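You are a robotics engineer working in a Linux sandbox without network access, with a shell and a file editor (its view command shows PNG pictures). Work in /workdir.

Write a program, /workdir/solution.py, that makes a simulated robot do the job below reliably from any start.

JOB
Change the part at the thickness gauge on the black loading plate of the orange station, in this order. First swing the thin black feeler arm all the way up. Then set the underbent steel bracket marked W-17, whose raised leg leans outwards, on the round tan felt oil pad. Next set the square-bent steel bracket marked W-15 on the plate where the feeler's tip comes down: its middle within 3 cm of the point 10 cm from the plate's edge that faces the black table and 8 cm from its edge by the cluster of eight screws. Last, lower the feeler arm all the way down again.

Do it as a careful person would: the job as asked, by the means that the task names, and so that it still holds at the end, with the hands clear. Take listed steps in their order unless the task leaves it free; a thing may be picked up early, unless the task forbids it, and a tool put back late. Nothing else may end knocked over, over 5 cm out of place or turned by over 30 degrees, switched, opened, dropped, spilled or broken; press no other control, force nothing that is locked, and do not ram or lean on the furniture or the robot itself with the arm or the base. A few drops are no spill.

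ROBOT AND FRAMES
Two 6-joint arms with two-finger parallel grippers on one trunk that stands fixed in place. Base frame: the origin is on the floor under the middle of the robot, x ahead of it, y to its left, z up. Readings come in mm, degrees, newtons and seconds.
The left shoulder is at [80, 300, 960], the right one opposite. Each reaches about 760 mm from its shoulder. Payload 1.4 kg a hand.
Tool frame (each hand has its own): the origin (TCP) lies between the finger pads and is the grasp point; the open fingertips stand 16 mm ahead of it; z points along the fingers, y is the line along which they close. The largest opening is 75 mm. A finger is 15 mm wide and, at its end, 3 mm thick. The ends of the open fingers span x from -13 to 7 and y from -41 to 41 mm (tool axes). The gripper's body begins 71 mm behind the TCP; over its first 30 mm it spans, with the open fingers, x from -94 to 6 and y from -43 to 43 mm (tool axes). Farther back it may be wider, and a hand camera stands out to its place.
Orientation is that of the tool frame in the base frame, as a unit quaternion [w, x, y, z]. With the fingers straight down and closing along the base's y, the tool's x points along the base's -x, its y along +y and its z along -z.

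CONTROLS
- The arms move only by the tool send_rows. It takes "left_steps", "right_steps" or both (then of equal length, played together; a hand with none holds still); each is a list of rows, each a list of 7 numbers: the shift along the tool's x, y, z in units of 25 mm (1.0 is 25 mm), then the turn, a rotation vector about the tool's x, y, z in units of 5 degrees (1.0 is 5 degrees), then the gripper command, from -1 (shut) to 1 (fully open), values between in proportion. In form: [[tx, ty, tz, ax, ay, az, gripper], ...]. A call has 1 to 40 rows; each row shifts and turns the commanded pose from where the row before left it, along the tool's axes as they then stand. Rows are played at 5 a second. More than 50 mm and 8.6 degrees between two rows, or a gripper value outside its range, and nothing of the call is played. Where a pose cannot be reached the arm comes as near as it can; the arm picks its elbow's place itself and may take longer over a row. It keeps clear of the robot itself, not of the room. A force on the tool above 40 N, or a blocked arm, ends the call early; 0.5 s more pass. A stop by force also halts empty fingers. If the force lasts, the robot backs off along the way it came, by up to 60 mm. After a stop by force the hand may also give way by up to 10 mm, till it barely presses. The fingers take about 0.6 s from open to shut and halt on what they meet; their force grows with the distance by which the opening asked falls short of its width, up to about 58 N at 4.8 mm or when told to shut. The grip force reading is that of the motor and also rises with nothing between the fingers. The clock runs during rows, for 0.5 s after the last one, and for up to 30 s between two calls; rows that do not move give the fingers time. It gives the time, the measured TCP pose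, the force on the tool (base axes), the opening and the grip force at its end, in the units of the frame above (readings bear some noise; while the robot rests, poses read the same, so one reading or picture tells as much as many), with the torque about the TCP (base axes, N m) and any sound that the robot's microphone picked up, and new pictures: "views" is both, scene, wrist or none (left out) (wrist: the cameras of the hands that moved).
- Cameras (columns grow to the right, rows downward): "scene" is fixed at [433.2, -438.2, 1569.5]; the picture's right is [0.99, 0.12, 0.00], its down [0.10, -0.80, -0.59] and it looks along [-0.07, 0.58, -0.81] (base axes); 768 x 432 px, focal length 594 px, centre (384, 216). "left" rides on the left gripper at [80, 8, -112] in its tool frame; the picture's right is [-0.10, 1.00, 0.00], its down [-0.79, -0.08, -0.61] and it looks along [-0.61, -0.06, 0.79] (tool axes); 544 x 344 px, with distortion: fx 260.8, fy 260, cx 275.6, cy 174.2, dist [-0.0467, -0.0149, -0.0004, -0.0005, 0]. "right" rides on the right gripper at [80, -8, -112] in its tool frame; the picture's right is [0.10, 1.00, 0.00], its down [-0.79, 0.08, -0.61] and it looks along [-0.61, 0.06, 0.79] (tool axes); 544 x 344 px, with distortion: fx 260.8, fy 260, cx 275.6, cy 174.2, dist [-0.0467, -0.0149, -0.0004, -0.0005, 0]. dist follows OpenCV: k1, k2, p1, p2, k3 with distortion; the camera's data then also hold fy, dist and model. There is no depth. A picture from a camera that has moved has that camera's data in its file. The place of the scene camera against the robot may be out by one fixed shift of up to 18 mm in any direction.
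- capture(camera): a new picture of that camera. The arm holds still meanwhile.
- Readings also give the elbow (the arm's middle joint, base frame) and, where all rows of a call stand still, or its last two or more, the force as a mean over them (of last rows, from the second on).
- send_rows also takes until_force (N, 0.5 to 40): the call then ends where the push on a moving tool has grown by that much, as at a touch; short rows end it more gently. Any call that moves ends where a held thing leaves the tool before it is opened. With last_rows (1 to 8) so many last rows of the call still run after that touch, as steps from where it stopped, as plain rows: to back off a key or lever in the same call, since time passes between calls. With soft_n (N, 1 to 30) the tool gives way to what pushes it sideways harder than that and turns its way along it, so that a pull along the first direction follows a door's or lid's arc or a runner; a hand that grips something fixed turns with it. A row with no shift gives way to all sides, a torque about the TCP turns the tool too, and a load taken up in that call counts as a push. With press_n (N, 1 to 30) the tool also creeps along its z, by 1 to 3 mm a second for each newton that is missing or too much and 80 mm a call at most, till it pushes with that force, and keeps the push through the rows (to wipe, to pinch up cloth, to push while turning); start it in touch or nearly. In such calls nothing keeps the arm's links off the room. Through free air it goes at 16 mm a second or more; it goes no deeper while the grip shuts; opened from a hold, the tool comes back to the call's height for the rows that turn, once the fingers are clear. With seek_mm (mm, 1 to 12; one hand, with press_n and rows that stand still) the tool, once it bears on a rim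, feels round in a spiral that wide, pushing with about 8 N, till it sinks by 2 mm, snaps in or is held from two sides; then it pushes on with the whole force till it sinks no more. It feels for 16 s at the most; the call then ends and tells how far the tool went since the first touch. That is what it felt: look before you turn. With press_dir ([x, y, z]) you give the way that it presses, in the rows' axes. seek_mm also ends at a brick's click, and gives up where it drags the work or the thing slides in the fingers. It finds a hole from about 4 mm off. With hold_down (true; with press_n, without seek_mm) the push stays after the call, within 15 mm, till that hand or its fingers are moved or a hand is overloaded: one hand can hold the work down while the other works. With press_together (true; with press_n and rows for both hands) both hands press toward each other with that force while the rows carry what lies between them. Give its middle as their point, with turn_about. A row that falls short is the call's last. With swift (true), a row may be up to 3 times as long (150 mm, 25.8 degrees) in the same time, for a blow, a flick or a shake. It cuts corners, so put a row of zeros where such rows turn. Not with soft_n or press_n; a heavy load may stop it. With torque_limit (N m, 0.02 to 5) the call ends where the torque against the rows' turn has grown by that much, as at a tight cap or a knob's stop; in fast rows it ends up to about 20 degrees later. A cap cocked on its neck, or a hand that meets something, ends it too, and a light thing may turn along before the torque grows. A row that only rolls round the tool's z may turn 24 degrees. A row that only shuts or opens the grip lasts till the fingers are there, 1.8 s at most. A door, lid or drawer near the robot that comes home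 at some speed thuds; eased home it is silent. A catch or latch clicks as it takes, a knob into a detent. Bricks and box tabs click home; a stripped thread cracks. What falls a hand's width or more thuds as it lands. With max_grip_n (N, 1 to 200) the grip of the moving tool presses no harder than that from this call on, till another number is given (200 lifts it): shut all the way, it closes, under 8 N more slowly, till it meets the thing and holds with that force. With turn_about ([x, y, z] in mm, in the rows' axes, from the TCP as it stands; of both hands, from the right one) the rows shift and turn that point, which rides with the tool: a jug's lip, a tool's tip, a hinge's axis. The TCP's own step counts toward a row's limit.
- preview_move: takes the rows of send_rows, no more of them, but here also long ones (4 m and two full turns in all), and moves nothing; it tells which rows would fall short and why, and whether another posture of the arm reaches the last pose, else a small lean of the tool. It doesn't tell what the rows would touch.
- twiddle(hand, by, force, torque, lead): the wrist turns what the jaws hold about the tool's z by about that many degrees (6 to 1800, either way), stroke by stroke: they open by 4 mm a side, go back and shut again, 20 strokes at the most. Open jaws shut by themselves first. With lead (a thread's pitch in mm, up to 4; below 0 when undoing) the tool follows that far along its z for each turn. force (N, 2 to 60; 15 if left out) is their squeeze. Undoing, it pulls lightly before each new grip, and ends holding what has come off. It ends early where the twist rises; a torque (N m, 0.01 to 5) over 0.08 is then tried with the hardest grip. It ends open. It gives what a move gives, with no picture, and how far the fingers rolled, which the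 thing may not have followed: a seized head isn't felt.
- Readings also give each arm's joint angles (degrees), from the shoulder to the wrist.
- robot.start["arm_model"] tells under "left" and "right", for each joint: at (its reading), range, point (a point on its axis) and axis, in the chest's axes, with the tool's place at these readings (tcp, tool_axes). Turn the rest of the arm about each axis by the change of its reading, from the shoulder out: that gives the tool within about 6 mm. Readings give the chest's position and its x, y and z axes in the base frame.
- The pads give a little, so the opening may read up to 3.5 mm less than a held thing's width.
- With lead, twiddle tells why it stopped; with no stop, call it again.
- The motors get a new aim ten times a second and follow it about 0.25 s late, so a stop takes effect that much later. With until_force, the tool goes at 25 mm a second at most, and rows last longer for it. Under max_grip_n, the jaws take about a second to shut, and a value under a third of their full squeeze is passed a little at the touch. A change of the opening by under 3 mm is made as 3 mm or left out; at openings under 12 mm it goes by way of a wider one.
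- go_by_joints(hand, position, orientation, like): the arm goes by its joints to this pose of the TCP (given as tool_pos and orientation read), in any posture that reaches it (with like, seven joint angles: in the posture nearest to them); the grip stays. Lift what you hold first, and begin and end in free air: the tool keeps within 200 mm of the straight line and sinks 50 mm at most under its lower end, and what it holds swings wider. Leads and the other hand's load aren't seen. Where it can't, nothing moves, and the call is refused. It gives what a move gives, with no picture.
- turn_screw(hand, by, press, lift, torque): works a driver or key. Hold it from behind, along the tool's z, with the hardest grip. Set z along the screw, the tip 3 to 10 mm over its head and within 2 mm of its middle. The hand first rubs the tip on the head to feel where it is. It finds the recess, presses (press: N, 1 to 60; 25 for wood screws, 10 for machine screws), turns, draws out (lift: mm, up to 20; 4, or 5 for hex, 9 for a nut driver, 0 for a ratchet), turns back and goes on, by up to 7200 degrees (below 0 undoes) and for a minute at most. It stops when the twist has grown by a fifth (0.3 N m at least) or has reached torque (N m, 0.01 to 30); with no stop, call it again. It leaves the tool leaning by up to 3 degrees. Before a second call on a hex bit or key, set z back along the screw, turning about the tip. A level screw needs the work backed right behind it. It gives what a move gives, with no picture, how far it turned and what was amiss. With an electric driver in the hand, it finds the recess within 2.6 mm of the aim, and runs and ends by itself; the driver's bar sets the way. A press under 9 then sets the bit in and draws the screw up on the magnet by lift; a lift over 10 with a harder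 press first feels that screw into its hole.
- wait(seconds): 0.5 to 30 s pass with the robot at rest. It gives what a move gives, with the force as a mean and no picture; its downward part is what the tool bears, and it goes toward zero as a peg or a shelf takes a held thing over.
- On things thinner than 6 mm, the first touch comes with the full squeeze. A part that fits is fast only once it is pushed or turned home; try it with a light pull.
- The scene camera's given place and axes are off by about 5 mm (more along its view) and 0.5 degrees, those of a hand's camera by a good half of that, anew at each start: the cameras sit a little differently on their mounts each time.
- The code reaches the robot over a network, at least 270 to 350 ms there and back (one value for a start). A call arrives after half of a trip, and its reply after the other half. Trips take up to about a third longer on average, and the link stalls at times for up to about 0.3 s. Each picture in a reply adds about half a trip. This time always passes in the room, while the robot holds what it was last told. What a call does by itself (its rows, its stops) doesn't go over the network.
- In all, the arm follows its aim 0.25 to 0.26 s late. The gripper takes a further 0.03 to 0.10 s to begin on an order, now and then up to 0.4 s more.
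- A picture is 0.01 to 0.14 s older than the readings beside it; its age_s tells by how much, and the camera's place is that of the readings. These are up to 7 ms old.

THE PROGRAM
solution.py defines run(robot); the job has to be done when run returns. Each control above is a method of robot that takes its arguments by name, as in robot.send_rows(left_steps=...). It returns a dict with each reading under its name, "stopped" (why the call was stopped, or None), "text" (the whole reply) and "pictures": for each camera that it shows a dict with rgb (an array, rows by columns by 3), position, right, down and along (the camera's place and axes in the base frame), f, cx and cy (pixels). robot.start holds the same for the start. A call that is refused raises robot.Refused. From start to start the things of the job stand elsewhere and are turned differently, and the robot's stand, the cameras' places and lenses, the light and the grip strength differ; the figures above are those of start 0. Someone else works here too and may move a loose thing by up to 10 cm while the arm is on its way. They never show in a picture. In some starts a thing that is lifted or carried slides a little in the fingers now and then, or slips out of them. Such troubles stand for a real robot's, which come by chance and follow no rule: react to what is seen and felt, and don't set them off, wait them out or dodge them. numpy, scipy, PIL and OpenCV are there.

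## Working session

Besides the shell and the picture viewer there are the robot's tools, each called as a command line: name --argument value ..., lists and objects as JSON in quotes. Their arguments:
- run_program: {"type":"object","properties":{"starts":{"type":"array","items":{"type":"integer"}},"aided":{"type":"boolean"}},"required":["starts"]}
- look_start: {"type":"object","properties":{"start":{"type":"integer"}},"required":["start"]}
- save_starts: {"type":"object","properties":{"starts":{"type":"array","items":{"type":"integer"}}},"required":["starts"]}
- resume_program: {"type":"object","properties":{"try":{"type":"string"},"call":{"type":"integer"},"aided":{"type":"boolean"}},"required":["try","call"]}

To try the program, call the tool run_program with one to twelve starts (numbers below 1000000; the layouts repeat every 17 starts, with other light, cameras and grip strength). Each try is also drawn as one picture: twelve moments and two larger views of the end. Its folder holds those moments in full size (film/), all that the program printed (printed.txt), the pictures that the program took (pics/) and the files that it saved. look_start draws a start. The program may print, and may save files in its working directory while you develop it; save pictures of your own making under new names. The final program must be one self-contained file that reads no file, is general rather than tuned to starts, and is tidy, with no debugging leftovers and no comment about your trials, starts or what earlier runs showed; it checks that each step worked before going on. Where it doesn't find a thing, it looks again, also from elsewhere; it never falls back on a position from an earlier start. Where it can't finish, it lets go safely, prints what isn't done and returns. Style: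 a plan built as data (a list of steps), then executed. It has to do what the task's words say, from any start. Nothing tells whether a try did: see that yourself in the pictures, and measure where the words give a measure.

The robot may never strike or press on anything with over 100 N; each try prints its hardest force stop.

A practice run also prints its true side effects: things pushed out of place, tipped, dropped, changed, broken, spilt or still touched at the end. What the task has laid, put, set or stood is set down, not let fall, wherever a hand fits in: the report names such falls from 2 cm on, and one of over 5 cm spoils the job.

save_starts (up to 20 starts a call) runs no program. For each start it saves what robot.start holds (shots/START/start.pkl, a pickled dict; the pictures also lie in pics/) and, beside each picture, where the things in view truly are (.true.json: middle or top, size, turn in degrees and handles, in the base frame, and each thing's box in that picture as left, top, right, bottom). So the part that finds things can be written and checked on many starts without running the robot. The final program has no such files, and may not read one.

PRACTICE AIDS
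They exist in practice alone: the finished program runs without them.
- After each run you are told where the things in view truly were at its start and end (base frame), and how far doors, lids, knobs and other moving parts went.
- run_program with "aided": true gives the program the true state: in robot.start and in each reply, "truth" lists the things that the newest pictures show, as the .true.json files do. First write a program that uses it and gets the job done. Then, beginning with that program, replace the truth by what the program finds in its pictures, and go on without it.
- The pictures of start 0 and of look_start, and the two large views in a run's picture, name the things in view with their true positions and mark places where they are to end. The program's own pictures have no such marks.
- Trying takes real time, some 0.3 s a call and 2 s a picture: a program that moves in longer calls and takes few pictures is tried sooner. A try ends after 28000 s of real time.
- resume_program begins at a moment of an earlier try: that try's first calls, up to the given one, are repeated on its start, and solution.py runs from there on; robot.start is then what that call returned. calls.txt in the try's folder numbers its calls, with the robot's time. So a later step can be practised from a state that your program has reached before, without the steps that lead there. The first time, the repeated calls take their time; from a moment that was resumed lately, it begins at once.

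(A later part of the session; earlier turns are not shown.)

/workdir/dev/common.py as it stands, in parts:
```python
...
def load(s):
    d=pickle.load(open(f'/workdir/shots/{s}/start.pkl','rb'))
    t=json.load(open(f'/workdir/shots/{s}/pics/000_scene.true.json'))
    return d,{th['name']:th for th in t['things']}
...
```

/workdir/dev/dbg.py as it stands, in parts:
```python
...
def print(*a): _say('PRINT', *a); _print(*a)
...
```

run_program --starts '[204,205,206,207,208,209,210,211,212]'

```text
start 204: the program ran to its end; ended at 205 s after 102 calls; force stops 0; side effects: none; picture: runs/015_start204/film.png
truly, at the start (base frame, mm): thickness feeler arm middle [547.0, -112.0, 808.0], turned to -0.0 degrees (shut 0.0, open 40.0); underbent steel bracket middle [447.0, 32.0, 817.0], turned -178.0 degrees; felt oil pad middle [529.0, 116.0, 809.0], turned 123.0 degrees; steel angle bracket middle [595.0, -35.0, 820.0], turned 87.0 degrees; thickness feeler spot top [470.0, -11.0, 800.0], turned 45.0 degrees; thin steel cover plate middle [732.0, -378.0, 761.0], turned 41.0 degrees; third sensor pin middle [508.0, -652.0, 767.0], slid to -0.0 (shut 0.0, open 0.0); wide jaw gripper middle [158.0, 627.0, 735.0], turned 45.0 degrees
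truly, at the end (base frame, mm): thickness feeler arm middle [548.0, -112.0, 810.0], turned to 0.5 degrees (shut 0.0, open 40.0); underbent steel bracket middle [530.0, 109.0, 836.0], turned 179.0 degrees; felt oil pad middle [529.0, 116.0, 809.0], turned 123.0 degrees; steel angle bracket middle [496.0, -32.0, 820.0], turned -4.0 degrees; thickness feeler spot top [470.0, -11.0, 800.0], turned 45.0 degrees
truly, parts that move: thickness feeler arm turns from 0 (shut) to 40 (open) degrees: -0 at the start, -0 to 40 on the way, 0.5 at the end; third sensor pin slides from 0 (shut) to 0 (open) mm: -0 at the start, -0 to -0 on the way, -0 at the end
Step: swing the feeler arm all the way up
Step: set W-17 on the oil pad
Step: set W-15 at the gauge
Step: lower the feeler arm all the way
The job is done.

start 205: the program ran to its end; ended at 224 s after 112 calls; force stops 0; side effects: none; picture: runs/015_start205/film.png
truly, at the start (base frame, mm): thickness feeler arm middle [583.0, -76.0, 808.0], turned to -0.0 degrees (shut 0.0, open 40.0); underbent steel bracket middle [493.0, 59.0, 817.0], turned -164.0 degrees; felt oil pad middle [565.0, 158.0, 809.0], turned 148.0 degrees; steel angle bracket middle [631.0, 55.0, 820.0], turned -47.0 degrees; thickness feeler spot top [506.0, 25.0, 800.0], turned 45.0 degrees; thin steel cover plate middle [767.0, -343.0, 761.0], turned 41.0 degrees; wide jaw gripper middle [193.0, 663.0, 735.0], turned 45.0 degrees
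truly, at the end (base frame, mm): thickness feeler arm middle [583.0, -77.0, 810.0], turned to 0.5 degrees (shut 0.0, open 40.0); underbent steel bracket middle [567.0, 152.0, 836.0], turned -151.0 degrees; felt oil pad middle [565.0, 158.0, 809.0], turned 148.0 degrees; steel angle bracket middle [534.0, 0.0, 820.0], turned -5.0 degrees; thickness feeler spot top [506.0, 25.0, 800.0], turned 45.0 degrees
truly, parts that move: thickness feeler arm turns from 0 (shut) to 40 (open) degrees: -0 at the start, -0 to 40 on the way, 0.5 at the end
Step: swing the feeler arm all the way up
Step: set W-17 on the oil pad
Step: set W-15 at the gauge
Trouble: something on the plate has been moved
Step: set W-15 at the gauge
Step: lower the feeler arm all the way
The job is done.

start 206: the program ran to its end; ended at 198 s after 96 calls; force stops 0; side effects: none; picture: runs/015_start206/film.png
truly, at the start (base frame, mm): thickness feeler arm middle [512.0, -76.0, 808.0], turned to -0.0 degrees (shut 0.0, open 40.0); underbent steel bracket middle [501.0, 7.0, 817.0], turned -42.0 degrees; felt oil pad middle [463.0, 132.0, 809.0], turned 128.0 degrees; steel angle bracket middle [576.0, 45.0, 820.0], turned 144.0 degrees; thickness feeler spot top [435.0, 25.0, 800.0], turned 45.0 degrees; thin steel cover plate middle [697.0, -343.0, 761.0], turned 41.0 degrees; third sensor pin middle [473.0, -616.0, 767.0], slid to -0.0 (shut 0.0, open 0.0); degreaser pad middle [815.0, -260.0, 776.0], turned 45.0 degrees; thick steel cover plate middle [795.0, -449.0, 761.0], turned 50.0 degrees
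truly, at the end (base frame, mm): thickness feeler arm middle [512.0, -77.0, 810.0], turned to 0.5 degrees (shut 0.0, open 40.0); underbent steel bracket middle [465.0, 135.0, 836.0], turned 30.0 degrees; felt oil pad middle [463.0, 132.0, 809.0], turned 128.0 degrees; steel angle bracket middle [448.0, -13.0, 820.0], turned 133.0 degrees; thickness feeler spot top [435.0, 25.0, 800.0], turned 45.0 degrees
truly, parts that move: thickness feeler arm turns from 0 (shut) to 40 (open) degrees: -0 at the start, -0 to 40 on the way, 0.5 at the end; third sensor pin slides from 0 (shut) to 0 (open) mm: -0 at the start, -0 to -0 on the way, -0 at the end
Step: swing the feeler arm all the way up
Step: set W-17 on the oil pad
Step: set W-15 at the gauge
Step: lower the feeler arm all the way
The job is done.

start 207: the program ran to its end; ended at 222 s after 114 calls; force stops 0; side effects: none; picture: runs/015_start207/film.png
truly, at the start (base frame, mm): thickness feeler arm middle [547.0, -112.0, 808.0], turned to -0.0 degrees (shut 0.0, open 40.0); underbent steel bracket middle [430.0, 31.0, 817.0], turned 88.0 degrees; felt oil pad middle [564.0, 87.0, 809.0], turned -144.0 degrees; steel angle bracket middle [609.0, 2.0, 820.0], turned -47.0 degrees; thickness feeler spot top [470.0, -11.0, 800.0], turned 45.0 degrees; thin steel cover plate middle [732.0, -378.0, 761.0], turned 41.0 degrees; third sensor pin middle [508.0, -652.0, 767.0], slid to -0.0 (shut 0.0, open 0.0); wide jaw gripper middle [158.0, 627.0, 735.0], turned 45.0 degrees
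truly, at the end (base frame, mm): thickness feeler arm middle [548.0, -112.0, 810.0], turned to 0.5 degrees (shut 0.0, open 40.0); underbent steel bracket middle [559.0, 88.0, 836.0], turned 73.0 degrees; felt oil pad middle [564.0, 87.0, 809.0], turned -144.0 degrees; steel angle bracket middle [495.0, -37.0, 820.0], turned -15.0 degrees; thickness feeler spot top [470.0, -11.0, 800.0], turned 45.0 degrees
truly, parts that move: thickness feeler arm turns from 0 (shut) to 40 (open) degrees: -0 at the start, -0 to 40 on the way, 0.5 at the end; third sensor pin slides from 0 (shut) to 0 (open) mm: -0 at the start, -0 to -0 on the way, -0 at the end
Step: swing the feeler arm all the way up
Step: set W-17 on the oil pad
Step: set W-15 at the gauge
Step: set W-15 at the gauge
Step: lower the feeler arm all the way
The job is done.

start 208: the program ran to its end; ended at 220 s after 110 calls; force stops 0; side effects: none; picture: runs/015_start208/film.png
truly, at the start (base frame, mm): thickness feeler arm middle [547.0, -41.0, 808.0], turned to -0.0 degrees (shut 0.0, open 40.0); underbent steel bracket middle [463.0, 97.0, 817.0], turned 38.0 degrees; felt oil pad middle [541.0, 165.0, 809.0], turned -52.0 degrees; steel angle bracket middle [596.0, 59.0, 820.0], turned 157.0 degrees; thickness feeler spot top [470.0, 60.0, 800.0], turned 45.0 degrees; thin steel cover plate middle [732.0, -308.0, 761.0], turned 41.0 degrees
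truly, at the end (base frame, mm): thickness feeler arm middle [548.0, -41.0, 810.0], turned to 0.5 degrees (shut 0.0, open 40.0); underbent steel bracket middle [541.0, 167.0, 836.0], turned 76.0 degrees; felt oil pad middle [541.0, 165.0, 809.0], turned -52.0 degrees; steel angle bracket middle [484.0, 27.0, 820.0], turned 106.0 degrees; thickness feeler spot top [470.0, 60.0, 800.0], turned 45.0 degrees
truly, parts that move: thickness feeler arm turns from 0 (shut) to 40 (open) degrees: -0 at the start, -0 to 40 on the way, 0.5 at the end
Step: swing the feeler arm all the way up
Step: set W-17 on the oil pad
Trouble: something on the plate has been moved
Step: set W-17 on the oil pad
Step: set W-15 at the gauge
Step: lower the feeler arm all the way
The job is done.

start 209: the program ran to its end; ended at 198 s after 99 calls; force stops 0; side effects: none; picture: runs/015_start209/film.png
truly, at the start (base frame, mm): thickness feeler arm middle [583.0, -76.0, 808.0], turned to -0.0 degrees (shut 0.0, open 40.0); underbent steel bracket middle [475.0, 53.0, 817.0], turned 146.0 degrees; felt oil pad middle [571.0, 120.0, 809.0], turned 2.0 degrees; steel angle bracket middle [607.0, 2.0, 820.0], turned 116.0 degrees; thickness feeler spot top [506.0, 25.0, 800.0], turned 45.0 degrees; thin steel cover plate middle [767.0, -343.0, 761.0], turned 41.0 degrees
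truly, at the end (base frame, mm): thickness feeler arm middle [583.0, -77.0, 810.0], turned to 0.5 degrees (shut 0.0, open 40.0); underbent steel bracket middle [567.0, 114.0, 836.0], turned 150.0 degrees; felt oil pad middle [571.0, 120.0, 809.0], turned 2.0 degrees; steel angle bracket middle [522.0, -12.0, 820.0], turned 134.0 degrees; thickness feeler spot top [506.0, 25.0, 800.0], turned 45.0 degrees
truly, parts that move: thickness feeler arm turns from 0 (shut) to 40 (open) degrees: -0 at the start, -0 to 40 on the way, 0.5 at the end
Step: swing the feeler arm all the way up
Step: set W-17 on the oil pad
Step: set W-15 at the gauge
Step: lower the feeler arm all the way
The job is done.

start 210: the program ran to its end; ended at 199 s after 97 calls; force stops 0; side effects: none; picture: runs/015_start210/film.png
truly, at the start (base frame, mm): thickness feeler arm middle [547.0, -112.0, 808.0], turned to -0.0 degrees (shut 0.0, open 40.0); underbent steel bracket middle [489.0, 6.0, 817.0], turned -141.0 degrees; felt oil pad middle [546.0, 102.0, 809.0], turned 152.0 degrees; steel angle bracket middle [607.0, -27.0, 820.0], turned -19.0 degrees; thickness feeler spot top [470.0, -11.0, 800.0], turned 45.0 degrees; thin steel cover plate middle [732.0, -378.0, 761.0], turned 41.0 degrees; third sensor pin middle [508.0, -652.0, 767.0], slid to -0.0 (shut 0.0, open 0.0)
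truly, at the end (base frame, mm): thickness feeler arm middle [548.0, -112.0, 810.0], turned to 0.5 degrees (shut 0.0, open 40.0); underbent steel bracket middle [552.0, 102.0, 836.0], turned -134.0 degrees; felt oil pad middle [546.0, 102.0, 809.0], turned 152.0 degrees; steel angle bracket middle [497.0, -36.0, 820.0], turned -6.0 degrees; thickness feeler spot top [470.0, -11.0, 800.0], turned 45.0 degrees
truly, parts that move: thickness feeler arm turns from 0 (shut) to 40 (open) degrees: -0 at the start, -0 to 40 on the way, 0.5 at the end; third sensor pin slides from 0 (shut) to 0 (open) mm: -0 at the start, -0 to -0 on the way, -0 at the end
Step: swing the feeler arm all the way up
Step: set W-17 on the oil pad
Step: set W-15 at the gauge
Step: lower the feeler arm all the way
The job is done.

start 211: the program ran to its end; ended at 189 s after 100 calls; force stops 0; side effects: none; picture: runs/015_start211/film.png
truly, at the start (base frame, mm): thickness feeler arm middle [547.0, -112.0, 808.0], turned to -0.0 degrees (shut 0.0, open 40.0); underbent steel bracket middle [470.0, 4.0, 817.0], turned -88.0 degrees; felt oil pad middle [546.0, 99.0, 809.0], turned -60.0 degrees; steel angle bracket middle [588.0, -19.0, 820.0], turned 29.0 degrees; thickness feeler spot top [470.0, -11.0, 800.0], turned 45.0 degrees; thin steel cover plate middle [732.0, -378.0, 761.0], turned 41.0 degrees; third sensor pin middle [508.0, -652.0, 767.0], slid to -0.0 (shut 0.0, open 0.0)
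truly, at the end (base frame, mm): thickness feeler arm middle [548.0, -112.0, 810.0], turned to 0.5 degrees (shut 0.0, open 40.0); underbent steel bracket middle [543.0, 102.0, 836.0], turned 46.0 degrees; felt oil pad middle [546.0, 99.0, 809.0], turned -60.0 degrees; steel angle bracket middle [497.0, -36.0, 820.0], turned -13.0 degrees; thickness feeler spot top [470.0, -11.0, 800.0], turned 45.0 degrees
truly, parts that move: thickness feeler arm turns from 0 (shut) to 40 (open) degrees: -0 at the start, -0 to 40 on the way, 0.5 at the end; third sensor pin slides from 0 (shut) to 0 (open) mm: -0 at the start, -0 to -0 on the way, -0 at the end
Step: swing the feeler arm all the way up
Step: set W-17 on the oil pad
Step: set W-15 at the gauge
Step: lower the feeler arm all the way
The job is done.

start 212: the program ran to its end; ended at 206 s after 103 calls; force stops 0; side effects: none; picture: runs/015_start212/film.png
truly, at the start (base frame, mm): thickness feeler arm middle [512.0, -76.0, 808.0], turned to -0.0 degrees (shut 0.0, open 40.0); underbent steel bracket middle [407.0, 50.0, 817.0], turned 55.0 degrees; felt oil pad middle [490.0, 115.0, 809.0], turned -106.0 degrees; steel angle bracket middle [546.0, 25.0, 820.0], turned -44.0 degrees; thickness feeler spot top [435.0, 25.0, 800.0], turned 45.0 degrees; thin steel cover plate middle [697.0, -343.0, 761.0], turned 41.0 degrees; third sensor pin middle [473.0, -616.0, 767.0], slid to -0.0 (shut 0.0, open 0.0); degreaser pad middle [815.0, -260.0, 776.0], turned 45.0 degrees; thick steel cover plate middle [795.0, -449.0, 761.0], turned 50.0 degrees
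truly, at the end (base frame, mm): thickness feeler arm middle [512.0, -77.0, 810.0], turned to 0.5 degrees (shut 0.0, open 40.0); underbent steel bracket middle [485.0, 114.0, 836.0], turned 105.0 degrees; felt oil pad middle [490.0, 115.0, 809.0], turned -106.0 degrees; steel angle bracket middle [464.0, 0.0, 820.0], turned -5.0 degrees; thickness feeler spot top [435.0, 25.0, 800.0], turned 45.0 degrees
truly, parts that move: thickness feeler arm turns from 0 (shut) to 40 (open) degrees: -0 at the start, -0 to 40 on the way, 0.5 at the end; third sensor pin slides from 0 (shut) to 0 (open) mm: -0 at the start, -0 to -0 on the way, -0 at the end
Step: swing the feeler arm all the way up
Step: set W-17 on the oil pad
Step: set W-15 at the gauge
Step: lower the feeler arm all the way
The job is done.
```

View /workdir/runs/015_start206/film.png

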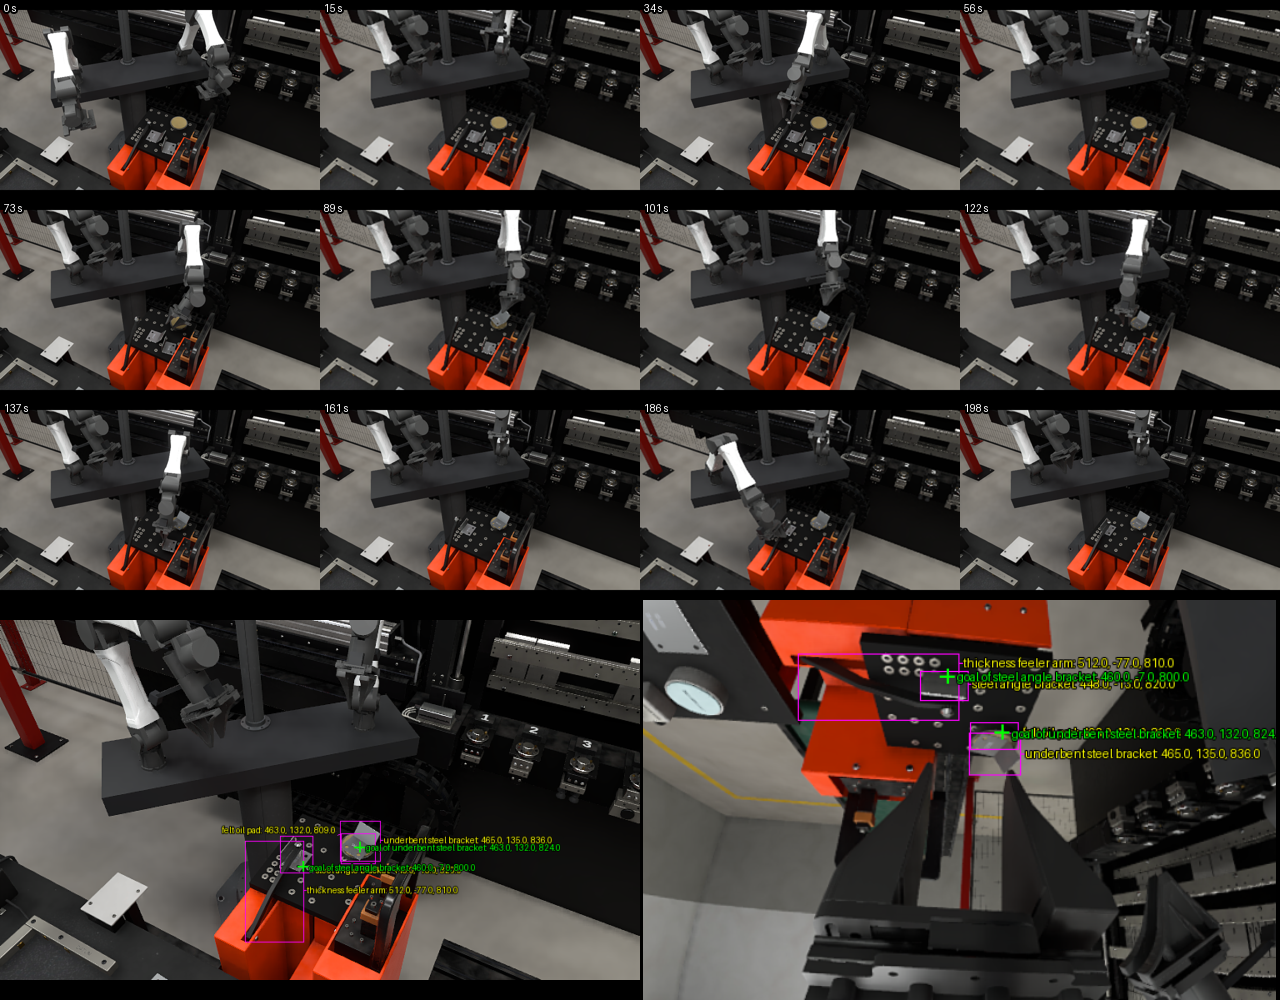

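View /workdir/start0/pics/000_scene.png

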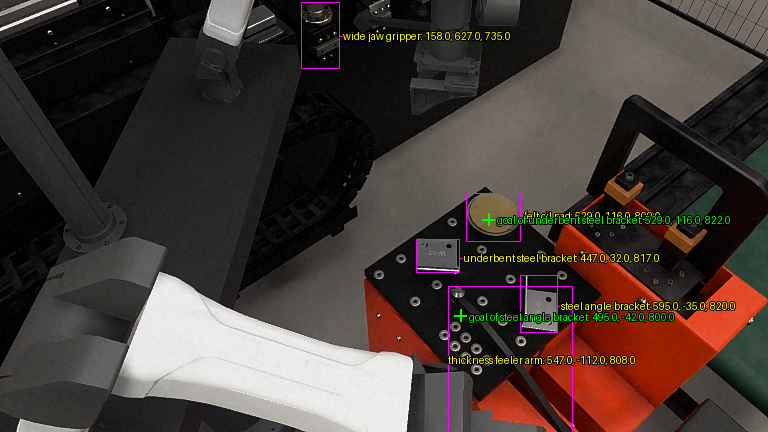

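```bash
cd /workdir; ls runs/015_start206 runs/015_start206/film; ls shots/0 shots/0/pics; python3 - <<'EOF'
import json
t=json.load(open('/workdir/shots/0/pics/000_scene.true.json'))
for x in (t['things'] if isinstance(t,dict) else t):
    if 'spot' in x['name'] or 'angle' in x['name']: print(x)
if isinstance(t,dict): print({k:v for k,v in t.items() if k!='things'})
EOF
```

```text
runs/015_start206:
calls.txt
film
film.png
pics
printed.txt
solution.py

runs/015_start206/film:
00_0s.png
01_15s.png
02_34s.png
03_56s.png
04_73s.png
05_89s.png
06_101s.png
07_122s.png
08_137s.png
09_161s.png
10_186s.png
11_198s.png
shots/0:
pics
start.pkl

shots/0/pics:
000_left.json
000_left.png
000_left.true.json
000_right.json
000_right.png
000_right.true.json
000_scene.json
000_scene.png
000_scene.true.json
{'name': 'steel angle bracket', 'centre': [595.0, -35.0, 820.0], 'size': [60.0, 50.0, 40.0], 'yaw': 87.0, 'tilt': 0, 'foot_top_z': [800.0, 840.0], 'box': [520, 275, 557, 332]}
{'name': 'thickness feeler spot', 'top': [470.0, -11.0, 800.0], 'size': [120.0, 120.0], 'yaw': 45.0}
{'time_s': 0.0}
```

run_program --starts '[213,214,215,216,217,218,219,220]'

```text
start 213: the program ran to its end; ended at 195 s after 96 calls; force stops 0; side effects: none; picture: runs/016_start213/film.png
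truly, at the start (base frame, mm): thickness feeler arm middle [547.0, -112.0, 808.0], turned to -0.0 degrees (shut 0.0, open 40.0); underbent steel bracket middle [461.0, 4.0, 817.0], turned 45.0 degrees; felt oil pad middle [544.0, 92.0, 809.0], turned -90.0 degrees; steel angle bracket middle [571.0, -65.0, 820.0], turned 9.0 degrees; thickness feeler spot top [470.0, -11.0, 800.0], turned 45.0 degrees; thin steel cover plate middle [732.0, -378.0, 761.0], turned 41.0 degrees; third sensor pin middle [508.0, -652.0, 767.0], slid to -0.0 (shut 0.0, open 0.0)
truly, at the end (base frame, mm): thickness feeler arm middle [548.0, -112.0, 810.0], turned to 0.5 degrees (shut 0.0, open 40.0); underbent steel bracket middle [542.0, 94.0, 836.0], turned 60.0 degrees; felt oil pad middle [544.0, 92.0, 809.0], turned -90.0 degrees; steel angle bracket middle [496.0, -36.0, 820.0], turned -15.0 degrees; thickness feeler spot top [470.0, -11.0, 800.0], turned 45.0 degrees
truly, parts that move: thickness feeler arm turns from 0 (shut) to 40 (open) degrees: -0 at the start, -0 to 40 on the way, 0.5 at the end; third sensor pin slides from 0 (shut) to 0 (open) mm: -0 at the start, -0 to -0 on the way, -0 at the end
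Step: swing the feeler arm all the way up
Step: set W-17 on the oil pad
Step: set W-15 at the gauge
Step: lower the feeler arm all the way
The job is done.

start 214: the program ran to its end; ended at 188 s after 95 calls; force stops 0; side effects: none; picture: runs/016_start214/film.png
truly, at the start (base frame, mm): thickness feeler arm middle [516.0, 308.0, 808.0], turned to -0.0 degrees (shut 0.0, open 40.0); underbent steel bracket middle [430.0, 346.0, 817.0], turned 91.0 degrees; felt oil pad middle [322.0, 453.0, 809.0], turned -13.0 degrees; steel angle bracket middle [462.0, 453.0, 820.0], turned 85.0 degrees; thickness feeler spot top [390.0, 325.0, 800.0], turned 90.0 degrees
truly, at the end (base frame, mm): thickness feeler arm middle [517.0, 308.0, 810.0], turned to 0.5 degrees (shut 0.0, open 40.0); underbent steel bracket middle [323.0, 452.0, 836.0], turned 136.0 degrees; felt oil pad middle [322.0, 453.0, 809.0], turned -13.0 degrees; steel angle bracket middle [431.0, 325.0, 820.0], turned -9.0 degrees; thickness feeler spot top [390.0, 325.0, 800.0], turned 90.0 degrees
truly, parts that move: thickness feeler arm turns from 0 (shut) to 40 (open) degrees: -0 at the start, -0 to 40 on the way, 0.5 at the end
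Step: swing the feeler arm all the way up
Step: set W-17 on the oil pad
Step: set W-15 at the gauge
Step: lower the feeler arm all the way
The job is done.

start 215: the program ran to its end; ended at 195 s after 104 calls; force stops 0; side effects: none; picture: runs/016_start215/film.png
truly, at the start (base frame, mm): thickness feeler arm middle [547.0, -112.0, 808.0], turned to -0.0 degrees (shut 0.0, open 40.0); underbent steel bracket middle [433.0, 22.0, 817.0], turned 31.0 degrees; felt oil pad middle [499.0, 115.0, 809.0], turned -54.0 degrees; steel angle bracket middle [578.0, -24.0, 820.0], turned 163.0 degrees; thickness feeler spot top [470.0, -11.0, 800.0], turned 45.0 degrees; thin steel cover plate middle [732.0, -378.0, 761.0], turned 41.0 degrees; third sensor pin middle [508.0, -652.0, 767.0], slid to -0.0 (shut 0.0, open 0.0)
truly, at the end (base frame, mm): thickness feeler arm middle [548.0, -112.0, 810.0], turned to 0.5 degrees (shut 0.0, open 40.0); underbent steel bracket middle [495.0, 118.0, 836.0], turned 46.0 degrees; felt oil pad middle [499.0, 115.0, 809.0], turned -54.0 degrees; steel angle bracket middle [487.0, -49.0, 820.0], turned 135.0 degrees; thickness feeler spot top [470.0, -11.0, 800.0], turned 45.0 degrees
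truly, parts that move: thickness feeler arm turns from 0 (shut) to 40 (open) degrees: -0 at the start, -0 to 40 on the way, 0.5 at the end; third sensor pin slides from 0 (shut) to 0 (open) mm: -0 at the start, -0 to -0 on the way, -0 at the end
Step: swing the feeler arm all the way up
Step: set W-17 on the oil pad
Step: set W-15 at the gauge
Step: lower the feeler arm all the way
The job is done.

start 216: the program ran to its end; ended at 193 s after 96 calls; force stops 0; side effects: none; picture: runs/016_start216/film.png
truly, at the start (base frame, mm): thickness feeler arm middle [547.0, -112.0, 808.0], turned to -0.0 degrees (shut 0.0, open 40.0); underbent steel bracket middle [448.0, 8.0, 817.0], turned -32.0 degrees; felt oil pad middle [545.0, 76.0, 809.0], turned -38.0 degrees; steel angle bracket middle [581.0, -55.0, 820.0], turned 39.0 degrees; thickness feeler spot top [470.0, -11.0, 800.0], turned 45.0 degrees; thin steel cover plate middle [732.0, -378.0, 761.0], turned 41.0 degrees; third sensor pin middle [508.0, -652.0, 767.0], slid to -0.0 (shut 0.0, open 0.0)
truly, at the end (base frame, mm): thickness feeler arm middle [548.0, -112.0, 810.0], turned to 0.5 degrees (shut 0.0, open 40.0); underbent steel bracket middle [544.0, 79.0, 836.0], turned 33.0 degrees; felt oil pad middle [545.0, 76.0, 809.0], turned -38.0 degrees; steel angle bracket middle [497.0, -34.0, 820.0], turned -14.0 degrees; thickness feeler spot top [470.0, -11.0, 800.0], turned 45.0 degrees
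truly, parts that move: thickness feeler arm turns from 0 (shut) to 40 (open) degrees: -0 at the start, -0 to 40 on the way, 0.5 at the end; third sensor pin slides from 0 (shut) to 0 (open) mm: -0 at the start, -0 to -0 on the way, -0 at the end
Step: swing the feeler arm all the way up
Step: set W-17 on the oil pad
Step: set W-15 at the gauge
Step: lower the feeler arm all the way
The job is done.

start 217: the program ran to its end; ended at 205 s after 96 calls; force stops 0; side effects: none; picture: runs/016_start217/film.png
truly, at the start (base frame, mm): thickness feeler arm middle [512.0, -76.0, 808.0], turned to -0.0 degrees (shut 0.0, open 40.0); underbent steel bracket middle [395.0, 70.0, 817.0], turned 117.0 degrees; felt oil pad middle [483.0, 148.0, 809.0], turned -90.0 degrees; steel angle bracket middle [528.0, -43.0, 820.0], turned -76.0 degrees; thickness feeler spot top [435.0, 25.0, 800.0], turned 45.0 degrees; thin steel cover plate middle [697.0, -343.0, 761.0], turned 41.0 degrees; third sensor pin middle [473.0, -616.0, 767.0], slid to -0.0 (shut 0.0, open 0.0); degreaser pad middle [815.0, -260.0, 776.0], turned 45.0 degrees; thick steel cover plate middle [795.0, -449.0, 761.0], turned 50.0 degrees
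truly, at the end (base frame, mm): thickness feeler arm middle [512.0, -77.0, 810.0], turned to 0.5 degrees (shut 0.0, open 40.0); underbent steel bracket middle [480.0, 146.0, 836.0], turned 119.0 degrees; felt oil pad middle [483.0, 148.0, 809.0], turned -90.0 degrees; steel angle bracket middle [465.0, -1.0, 820.0], turned -5.0 degrees; thickness feeler spot top [435.0, 25.0, 800.0], turned 45.0 degrees
truly, parts that move: thickness feeler arm turns from 0 (shut) to 40 (open) degrees: -0 at the start, -0 to 40 on the way, 0.5 at the end; third sensor pin slides from 0 (shut) to 0 (open) mm: -0 at the start, -0 to -0 on the way, -0 at the end
Step: swing the feeler arm all the way up
Step: set W-17 on the oil pad
Step: set W-15 at the gauge
Step: lower the feeler arm all the way
The job is done.

start 218: the program ran to its end; ended at 243 s after 115 calls; force stops 0; side effects: none; picture: runs/016_start218/film.png
truly, at the start (base frame, mm): thickness feeler arm middle [547.0, -112.0, 808.0], turned to -0.0 degrees (shut 0.0, open 40.0); underbent steel bracket middle [429.0, 33.0, 817.0], turned -98.0 degrees; felt oil pad middle [549.0, 105.0, 809.0], turned 45.0 degrees; steel angle bracket middle [632.0, 6.0, 820.0], turned -30.0 degrees; thickness feeler spot top [470.0, -11.0, 800.0], turned 45.0 degrees; thin steel cover plate middle [732.0, -378.0, 761.0], turned 41.0 degrees; third sensor pin middle [508.0, -652.0, 767.0], slid to -0.0 (shut 0.0, open 0.0); wide jaw gripper middle [158.0, 627.0, 735.0], turned 45.0 degrees
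truly, at the end (base frame, mm): thickness feeler arm middle [548.0, -112.0, 810.0], turned to 0.5 degrees (shut 0.0, open 40.0); underbent steel bracket middle [546.0, 106.0, 836.0], turned 61.0 degrees; felt oil pad middle [549.0, 105.0, 809.0], turned 45.0 degrees; steel angle bracket middle [498.0, -34.0, 820.0], turned -4.0 degrees; thickness feeler spot top [470.0, -11.0, 800.0], turned 45.0 degrees
truly, parts that move: thickness feeler arm turns from 0 (shut) to 40 (open) degrees: -0 at the start, -0 to 40 on the way, 0.5 at the end; third sensor pin slides from 0 (shut) to 0 (open) mm: -0 at the start, -0 to -0 on the way, -0 at the end
Step: swing the feeler arm all the way up
Step: set W-17 on the oil pad
Step: set W-15 at the gauge
Step: set W-15 at the gauge
Step: lower the feeler arm all the way
The job is done.

start 219: the program ran to its end; ended at 227 s after 112 calls; force stops 0; side effects: none; picture: runs/016_start219/film.png
truly, at the start (base frame, mm): thickness feeler arm middle [547.0, -112.0, 808.0], turned to -0.0 degrees (shut 0.0, open 40.0); underbent steel bracket middle [434.0, 8.0, 817.0], turned -109.0 degrees; felt oil pad middle [538.0, 83.0, 809.0], turned -81.0 degrees; steel angle bracket middle [607.0, -21.0, 820.0], turned 139.0 degrees; thickness feeler spot top [470.0, -11.0, 800.0], turned 45.0 degrees; thin steel cover plate middle [732.0, -378.0, 761.0], turned 41.0 degrees; third sensor pin middle [508.0, -652.0, 767.0], slid to -0.0 (shut 0.0, open 0.0); wide jaw gripper middle [158.0, 627.0, 735.0], turned 45.0 degrees
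truly, at the end (base frame, mm): thickness feeler arm middle [548.0, -112.0, 810.0], turned to 0.5 degrees (shut 0.0, open 40.0); underbent steel bracket middle [539.0, 84.0, 836.0], turned -15.0 degrees; felt oil pad middle [538.0, 83.0, 809.0], turned -81.0 degrees; steel angle bracket middle [486.0, -44.0, 820.0], turned 136.0 degrees; thickness feeler spot top [470.0, -11.0, 800.0], turned 45.0 degrees
truly, parts that move: thickness feeler arm turns from 0 (shut) to 40 (open) degrees: -0 at the start, -0 to 40 on the way, 0.5 at the end; third sensor pin slides from 0 (shut) to 0 (open) mm: -0 at the start, -0 to -0 on the way, -0 at the end
Step: swing the feeler arm all the way up
Step: set W-17 on the oil pad
Step: set W-15 at the gauge
Trouble: something on the plate has been moved
Step: set W-15 at the gauge
Step: lower the feeler arm all the way
The job is done.

start 220: the program ran to its end; ended at 227 s after 114 calls; force stops 0; side effects: none; picture: runs/016_start220/film.png
truly, at the start (base frame, mm): thickness feeler arm middle [516.0, 258.0, 808.0], turned to -0.0 degrees (shut 0.0, open 40.0); underbent steel bracket middle [391.0, 300.0, 817.0], turned -99.0 degrees; felt oil pad middle [334.0, 403.0, 809.0], turned -81.0 degrees; steel angle bracket middle [504.0, 362.0, 820.0], turned 118.0 degrees; thickness feeler spot top [390.0, 275.0, 800.0], turned 90.0 degrees
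truly, at the end (base frame, mm): thickness feeler arm middle [517.0, 258.0, 810.0], turned to 0.5 degrees (shut 0.0, open 40.0); underbent steel bracket middle [335.0, 409.0, 836.0], turned -14.0 degrees; felt oil pad middle [334.0, 403.0, 809.0], turned -81.0 degrees; steel angle bracket middle [416.0, 272.0, 820.0], turned 90.0 degrees; thickness feeler spot top [390.0, 275.0, 800.0], turned 90.0 degrees
truly, parts that move: thickness feeler arm turns from 0 (shut) to 40 (open) degrees: -0 at the start, -0 to 40 on the way, 0.5 at the end
Step: swing the feeler arm all the way up
Step: swing the feeler arm all the way up
Step: set W-17 on the oil pad
Step: set W-15 at the gauge
Step: lower the feeler arm all the way
The job is done.
```

```bash
cd /workdir/runs/016_start220; head -48 calls.txt | cut -c1-220; ls pics | head -40
```

```text
1 1.9 s send_rows
2 4.0 s send_rows
3 5.1 s capture
4 8.8 s send_rows
5 9.8 s go_by_joints
6 10.1 s capture
7 10.7 s capture
8 16.0 s send_rows
9 17.1 s go_by_joints
10 17.4 s capture
11 18.0 s capture
12 18.6 s capture
13 19.3 s capture
14 27.7 s send_rows
15 28.0 s capture
16 30.7 s send_rows
17 31.0 s capture
18 31.6 s capture
19 32.2 s capture
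20 35.8 s send_rows
21 38.9 s send_rows
22 44.3 s send_rows
23 46.0 s send_rows
24 48.6 s send_rows
25 53.2 s send_rows
26 54.3 s go_by_joints
27 54.6 s capture
28 55.3 s capture
29 55.9 s capture
30 64.2 s send_rows
31 64.6 s capture
32 67.3 s send_rows
33 67.6 s capture
34 68.1 s capture
35 68.7 s capture
36 72.3 s send_rows
37 73.6 s send_rows
38 74.8 s send_rows
39 76.1 s send_rows
40 78.8 s send_rows
41 81.2 s send_rows
42 82.9 s send_rows
43 85.6 s send_rows
44 89.8 s send_rows
45 90.9 s go_by_joints
46 91.2 s capture
47 91.8 s capture
48 92.5 s capture
000_left.json
000_left.png
000_right.json
000_right.png
000_scene.json
000_scene.png
003_left.json
003_left.png
007_left.json
007_left.png
008_right.json
008_right.png
013_right.json
013_right.png
014_left.json
014_left.png
015_right.json
015_right.png
016_scene.json
016_scene.png
019_left.json
019_left.png
021_left.json
021_left.png
022_right.json
022_right.png
023_scene.json
023_scene.png
034_left.json
034_left.png
035_right.json
035_right.png
036_scene.json
036_scene.png
039_left.json
039_left.png
041_left.json
041_left.png
042_right.json
042_right.png
```

View /workdir/runs/016_start220/film.png

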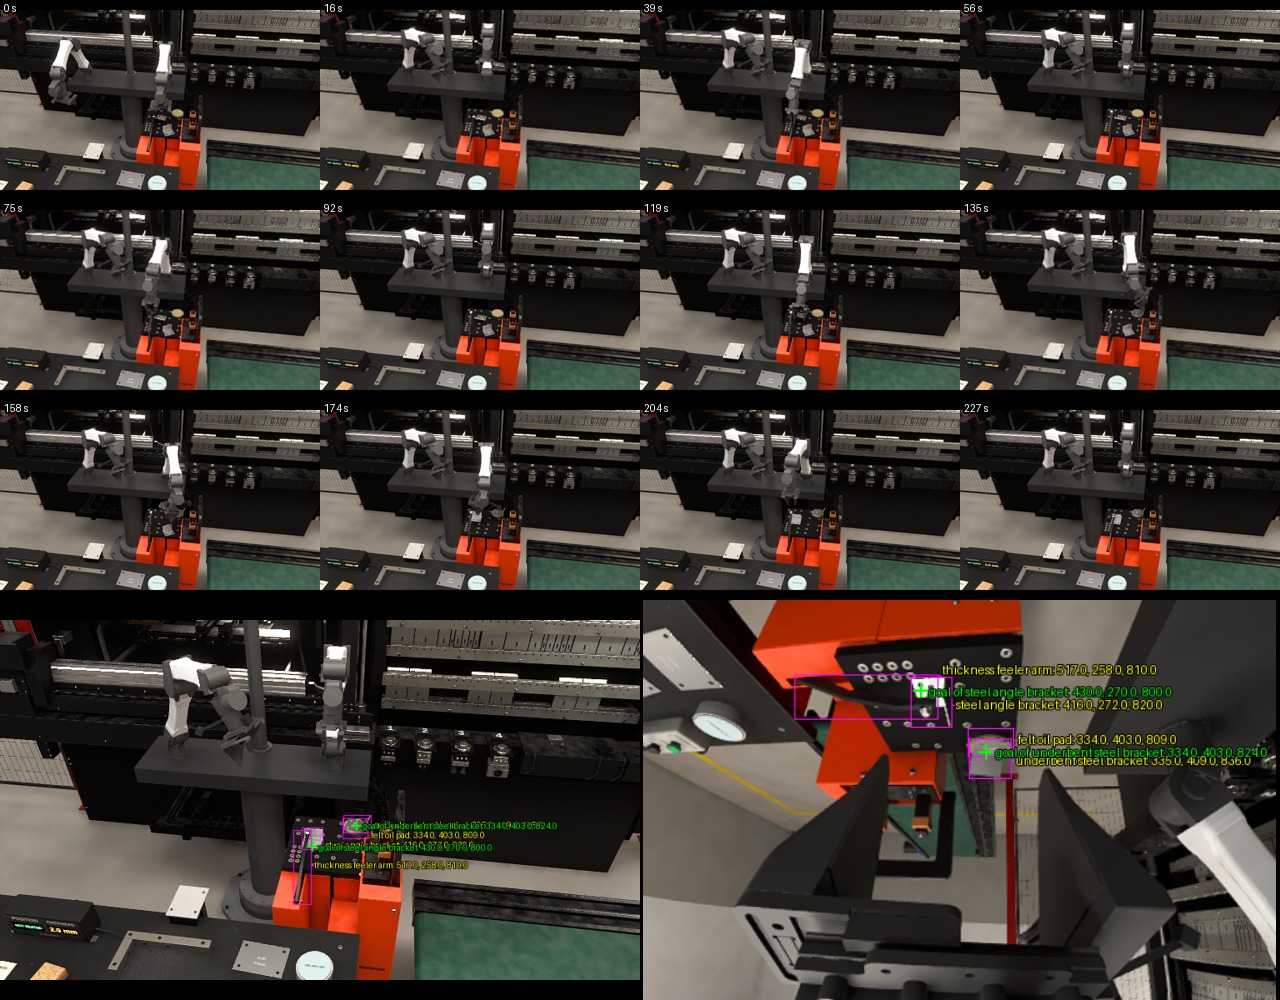

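```bash
cd /workdir/runs/016_start220; ls pics/*.png | xargs -n1 basename | tr '\n' ' '; cat pics/035_right.json | head -c 700; python3 - <<'EOF'
import cv2,glob,numpy as np
R=sorted(glob.glob('pics/*_right.png'));L=sorted(glob.glob('pics/*_left.png'))
print(R)
i=R.index('pics/035_right.png')
a=[cv2.imread(R[i]),cv2.imread(R[i+2])]
n=int(R[i+2][5:8])-1
b=[cv2.imread('pics/034_left.png'),cv2.imread(f'pics/{n:03d}_left.png')]
im=np.vstack([np.hstack(a),np.hstack(b)])
cv2.imwrite('/tmp/o.png',np.uint8(255*(im/255)**0.7))
EOF
```

```text
000_left.png 000_right.png 000_scene.png 003_left.png 007_left.png 008_right.png 013_right.png 014_left.png 015_right.png 016_scene.png 019_left.png 021_left.png 022_right.png 023_scene.png 034_left.png 035_right.png 036_scene.png 039_left.png 041_left.png 042_right.png 043_scene.png 057_left.png 058_right.png 059_scene.png 062_left.png 064_left.png 065_right.png 066_scene.png 071_left.png 072_right.png 073_scene.png 075_left.png 077_right.png 078_scene.png 086_left.png 087_right.png 088_scene.png 091_left.png 093_left.png 094_right.png 095_scene.png 099_left.png 101_right.png 102_scene.png 104_left.png 105_right.png 106_scene.png 114_left.png 115_right.png 116_scene.png 118_left.png 121_left.png 122_right.png 123_scene.png 132_left.png 133_right.png 134_scene.png {"position": [323.2, -78.2, 1120.8], "right": [-0.9956, 0.0808, -0.0477], "down": [-0.0142, 0.372, 0.9281], "along": [0.0928, 0.9247, -0.3692], "f": 260.8, "cx": 275.6, "cy": 174.2, "fy": 260.0, "dist": [-0.0467, -0.0149, -0.0004, -0.0005, 0], "model": "radial", "age_s": 0.045}['pics/000_right.png', 'pics/008_right.png', 'pics/013_right.png', 'pics/015_right.png', 'pics/022_right.png', 'pics/035_right.png', 'pics/042_right.png', 'pics/058_right.png', 'pics/065_right.png', 'pics/072_right.png',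 'pics/077_right.png', 'pics/087_right.png', 'pics/094_right.png', 'pics/101_right.png', 'pics/105_right.png', 'pics/115_right.png', 'pics/122_right.png', 'pics/133_right.png']
```

View /tmp/o.png

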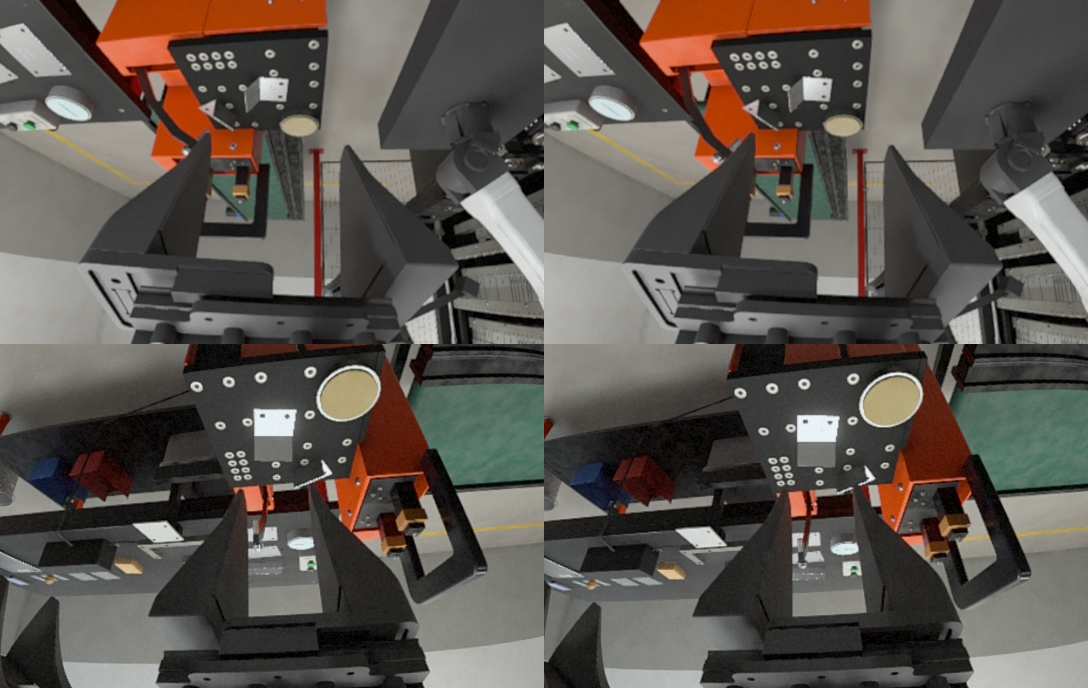

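```bash
cd /workdir; cat > solution.py <<'EOF'
def run(robot):
    s=robot.start
    print({k:s[k] for k in s if k.startswith('left')}, s.get('stopped'))
EOF
```

```text
(no output)
```

resume_program --try "016_start220" --call 22 --aided true

```text
start 220: the program ran to its end; ended at 44 s after 0 calls; force stops 0; side effects: feeler arm is still touched; picture: runs/017_start220/film.png
truly, at the start (base frame, mm): thickness feeler arm middle [516.0, 258.0, 808.0], turned to -0.0 degrees (shut 0.0, open 40.0); underbent steel bracket middle [391.0, 300.0, 817.0], turned -99.0 degrees; felt oil pad middle [334.0, 403.0, 809.0], turned -81.0 degrees; steel angle bracket middle [504.0, 362.0, 820.0], turned 118.0 degrees; thickness feeler spot top [390.0, 275.0, 800.0], turned 90.0 degrees
truly, at the end (base frame, mm): thickness feeler arm middle [571.0, 258.0, 872.0], turned to 40.0 degrees (shut 0.0, open 40.0); underbent steel bracket middle [391.0, 300.0, 817.0], turned -99.0 degrees; felt oil pad middle [334.0, 403.0, 809.0], turned -81.0 degrees; steel angle bracket middle [504.0, 362.0, 820.0], turned 118.0 degrees; thickness feeler spot top [390.0, 275.0, 800.0], turned 90.0 degrees; thin steel cover plate middle [835.0, 200.0, 761.0], turned 86.0 degrees; degreaser pad middle [860.0, 343.0, 776.0], turned 90.0 degrees
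truly, parts that move: thickness feeler arm turns from 0 (shut) to 40 (open) degrees: -0 at the start, -0 to 40 on the way, 40 at the end
{'left_tool_pos': [529.8, 259.4, 909.1], 'left_orientation': [0.042, 0.029, 0.999, 0.013], 'left_contact_force': [12.2, -0.4, 0.9], 'left_ft_torque': [-0.04, 0.25, 0.09], 'left_width': 9.9, 'left_finger_force': 10.2, 'left_joint angles': [5.4, 61.5, 0.0, 27.1, 86.7, 91.9, 2.0], 'left_elbow': [311.0, 276.0, 1086.1], "left joints allow a turn about the tool's z of": [120.0, -120.0]} None
```

resume_program --try "016_start220" --call 24 --aided true

```text
start 220: the program ran to its end; ended at 49 s after 0 calls; force stops 0; side effects: none; picture: runs/018_start220/film.png
truly, at the start (base frame, mm): thickness feeler arm middle [516.0, 258.0, 808.0], turned to -0.0 degrees (shut 0.0, open 40.0); underbent steel bracket middle [391.0, 300.0, 817.0], turned -99.0 degrees; felt oil pad middle [334.0, 403.0, 809.0], turned -81.0 degrees; steel angle bracket middle [504.0, 362.0, 820.0], turned 118.0 degrees; thickness feeler spot top [390.0, 275.0, 800.0], turned 90.0 degrees
truly, at the end (base frame, mm): thickness feeler arm middle [560.0, 258.0, 865.0], turned to 33.9 degrees (shut 0.0, open 40.0); underbent steel bracket middle [391.0, 300.0, 817.0], turned -99.0 degrees; felt oil pad middle [334.0, 403.0, 809.0], turned -81.0 degrees; steel angle bracket middle [504.0, 362.0, 820.0], turned 118.0 degrees; thickness feeler spot top [390.0, 275.0, 800.0], turned 90.0 degrees; thin steel cover plate middle [835.0, 200.0, 761.0], turned 86.0 degrees; degreaser pad middle [860.0, 343.0, 776.0], turned 90.0 degrees
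truly, parts that move: thickness feeler arm turns from 0 (shut) to 40 (open) degrees: -0 at the start, -0 to 40 on the way, 33.9 at the end
{'left_tool_pos': [483.3, 257.1, 915.4], 'left_orientation': [0.079, 0.029, 0.996, 0.01], 'left_contact_force': [-4.3, 1.9, -3.5], 'left_ft_torque': [0.01, 0.01, -0.03], 'left_width': 36.1, 'left_finger_force': 0.1, 'left_joint angles': [6.2, 37.2, 0.0, 69.0, 64.9, 91.8, 2.7], 'left_elbow': [239.0, 281.0, 1170.1], "left joints allow a turn about the tool's z of": [120.0, -120.0]} None
```

```bash
cd /workdir; cp dev/sol_v1.py solution.py; wc -l solution.py
```

```text
1377 solution.py
```

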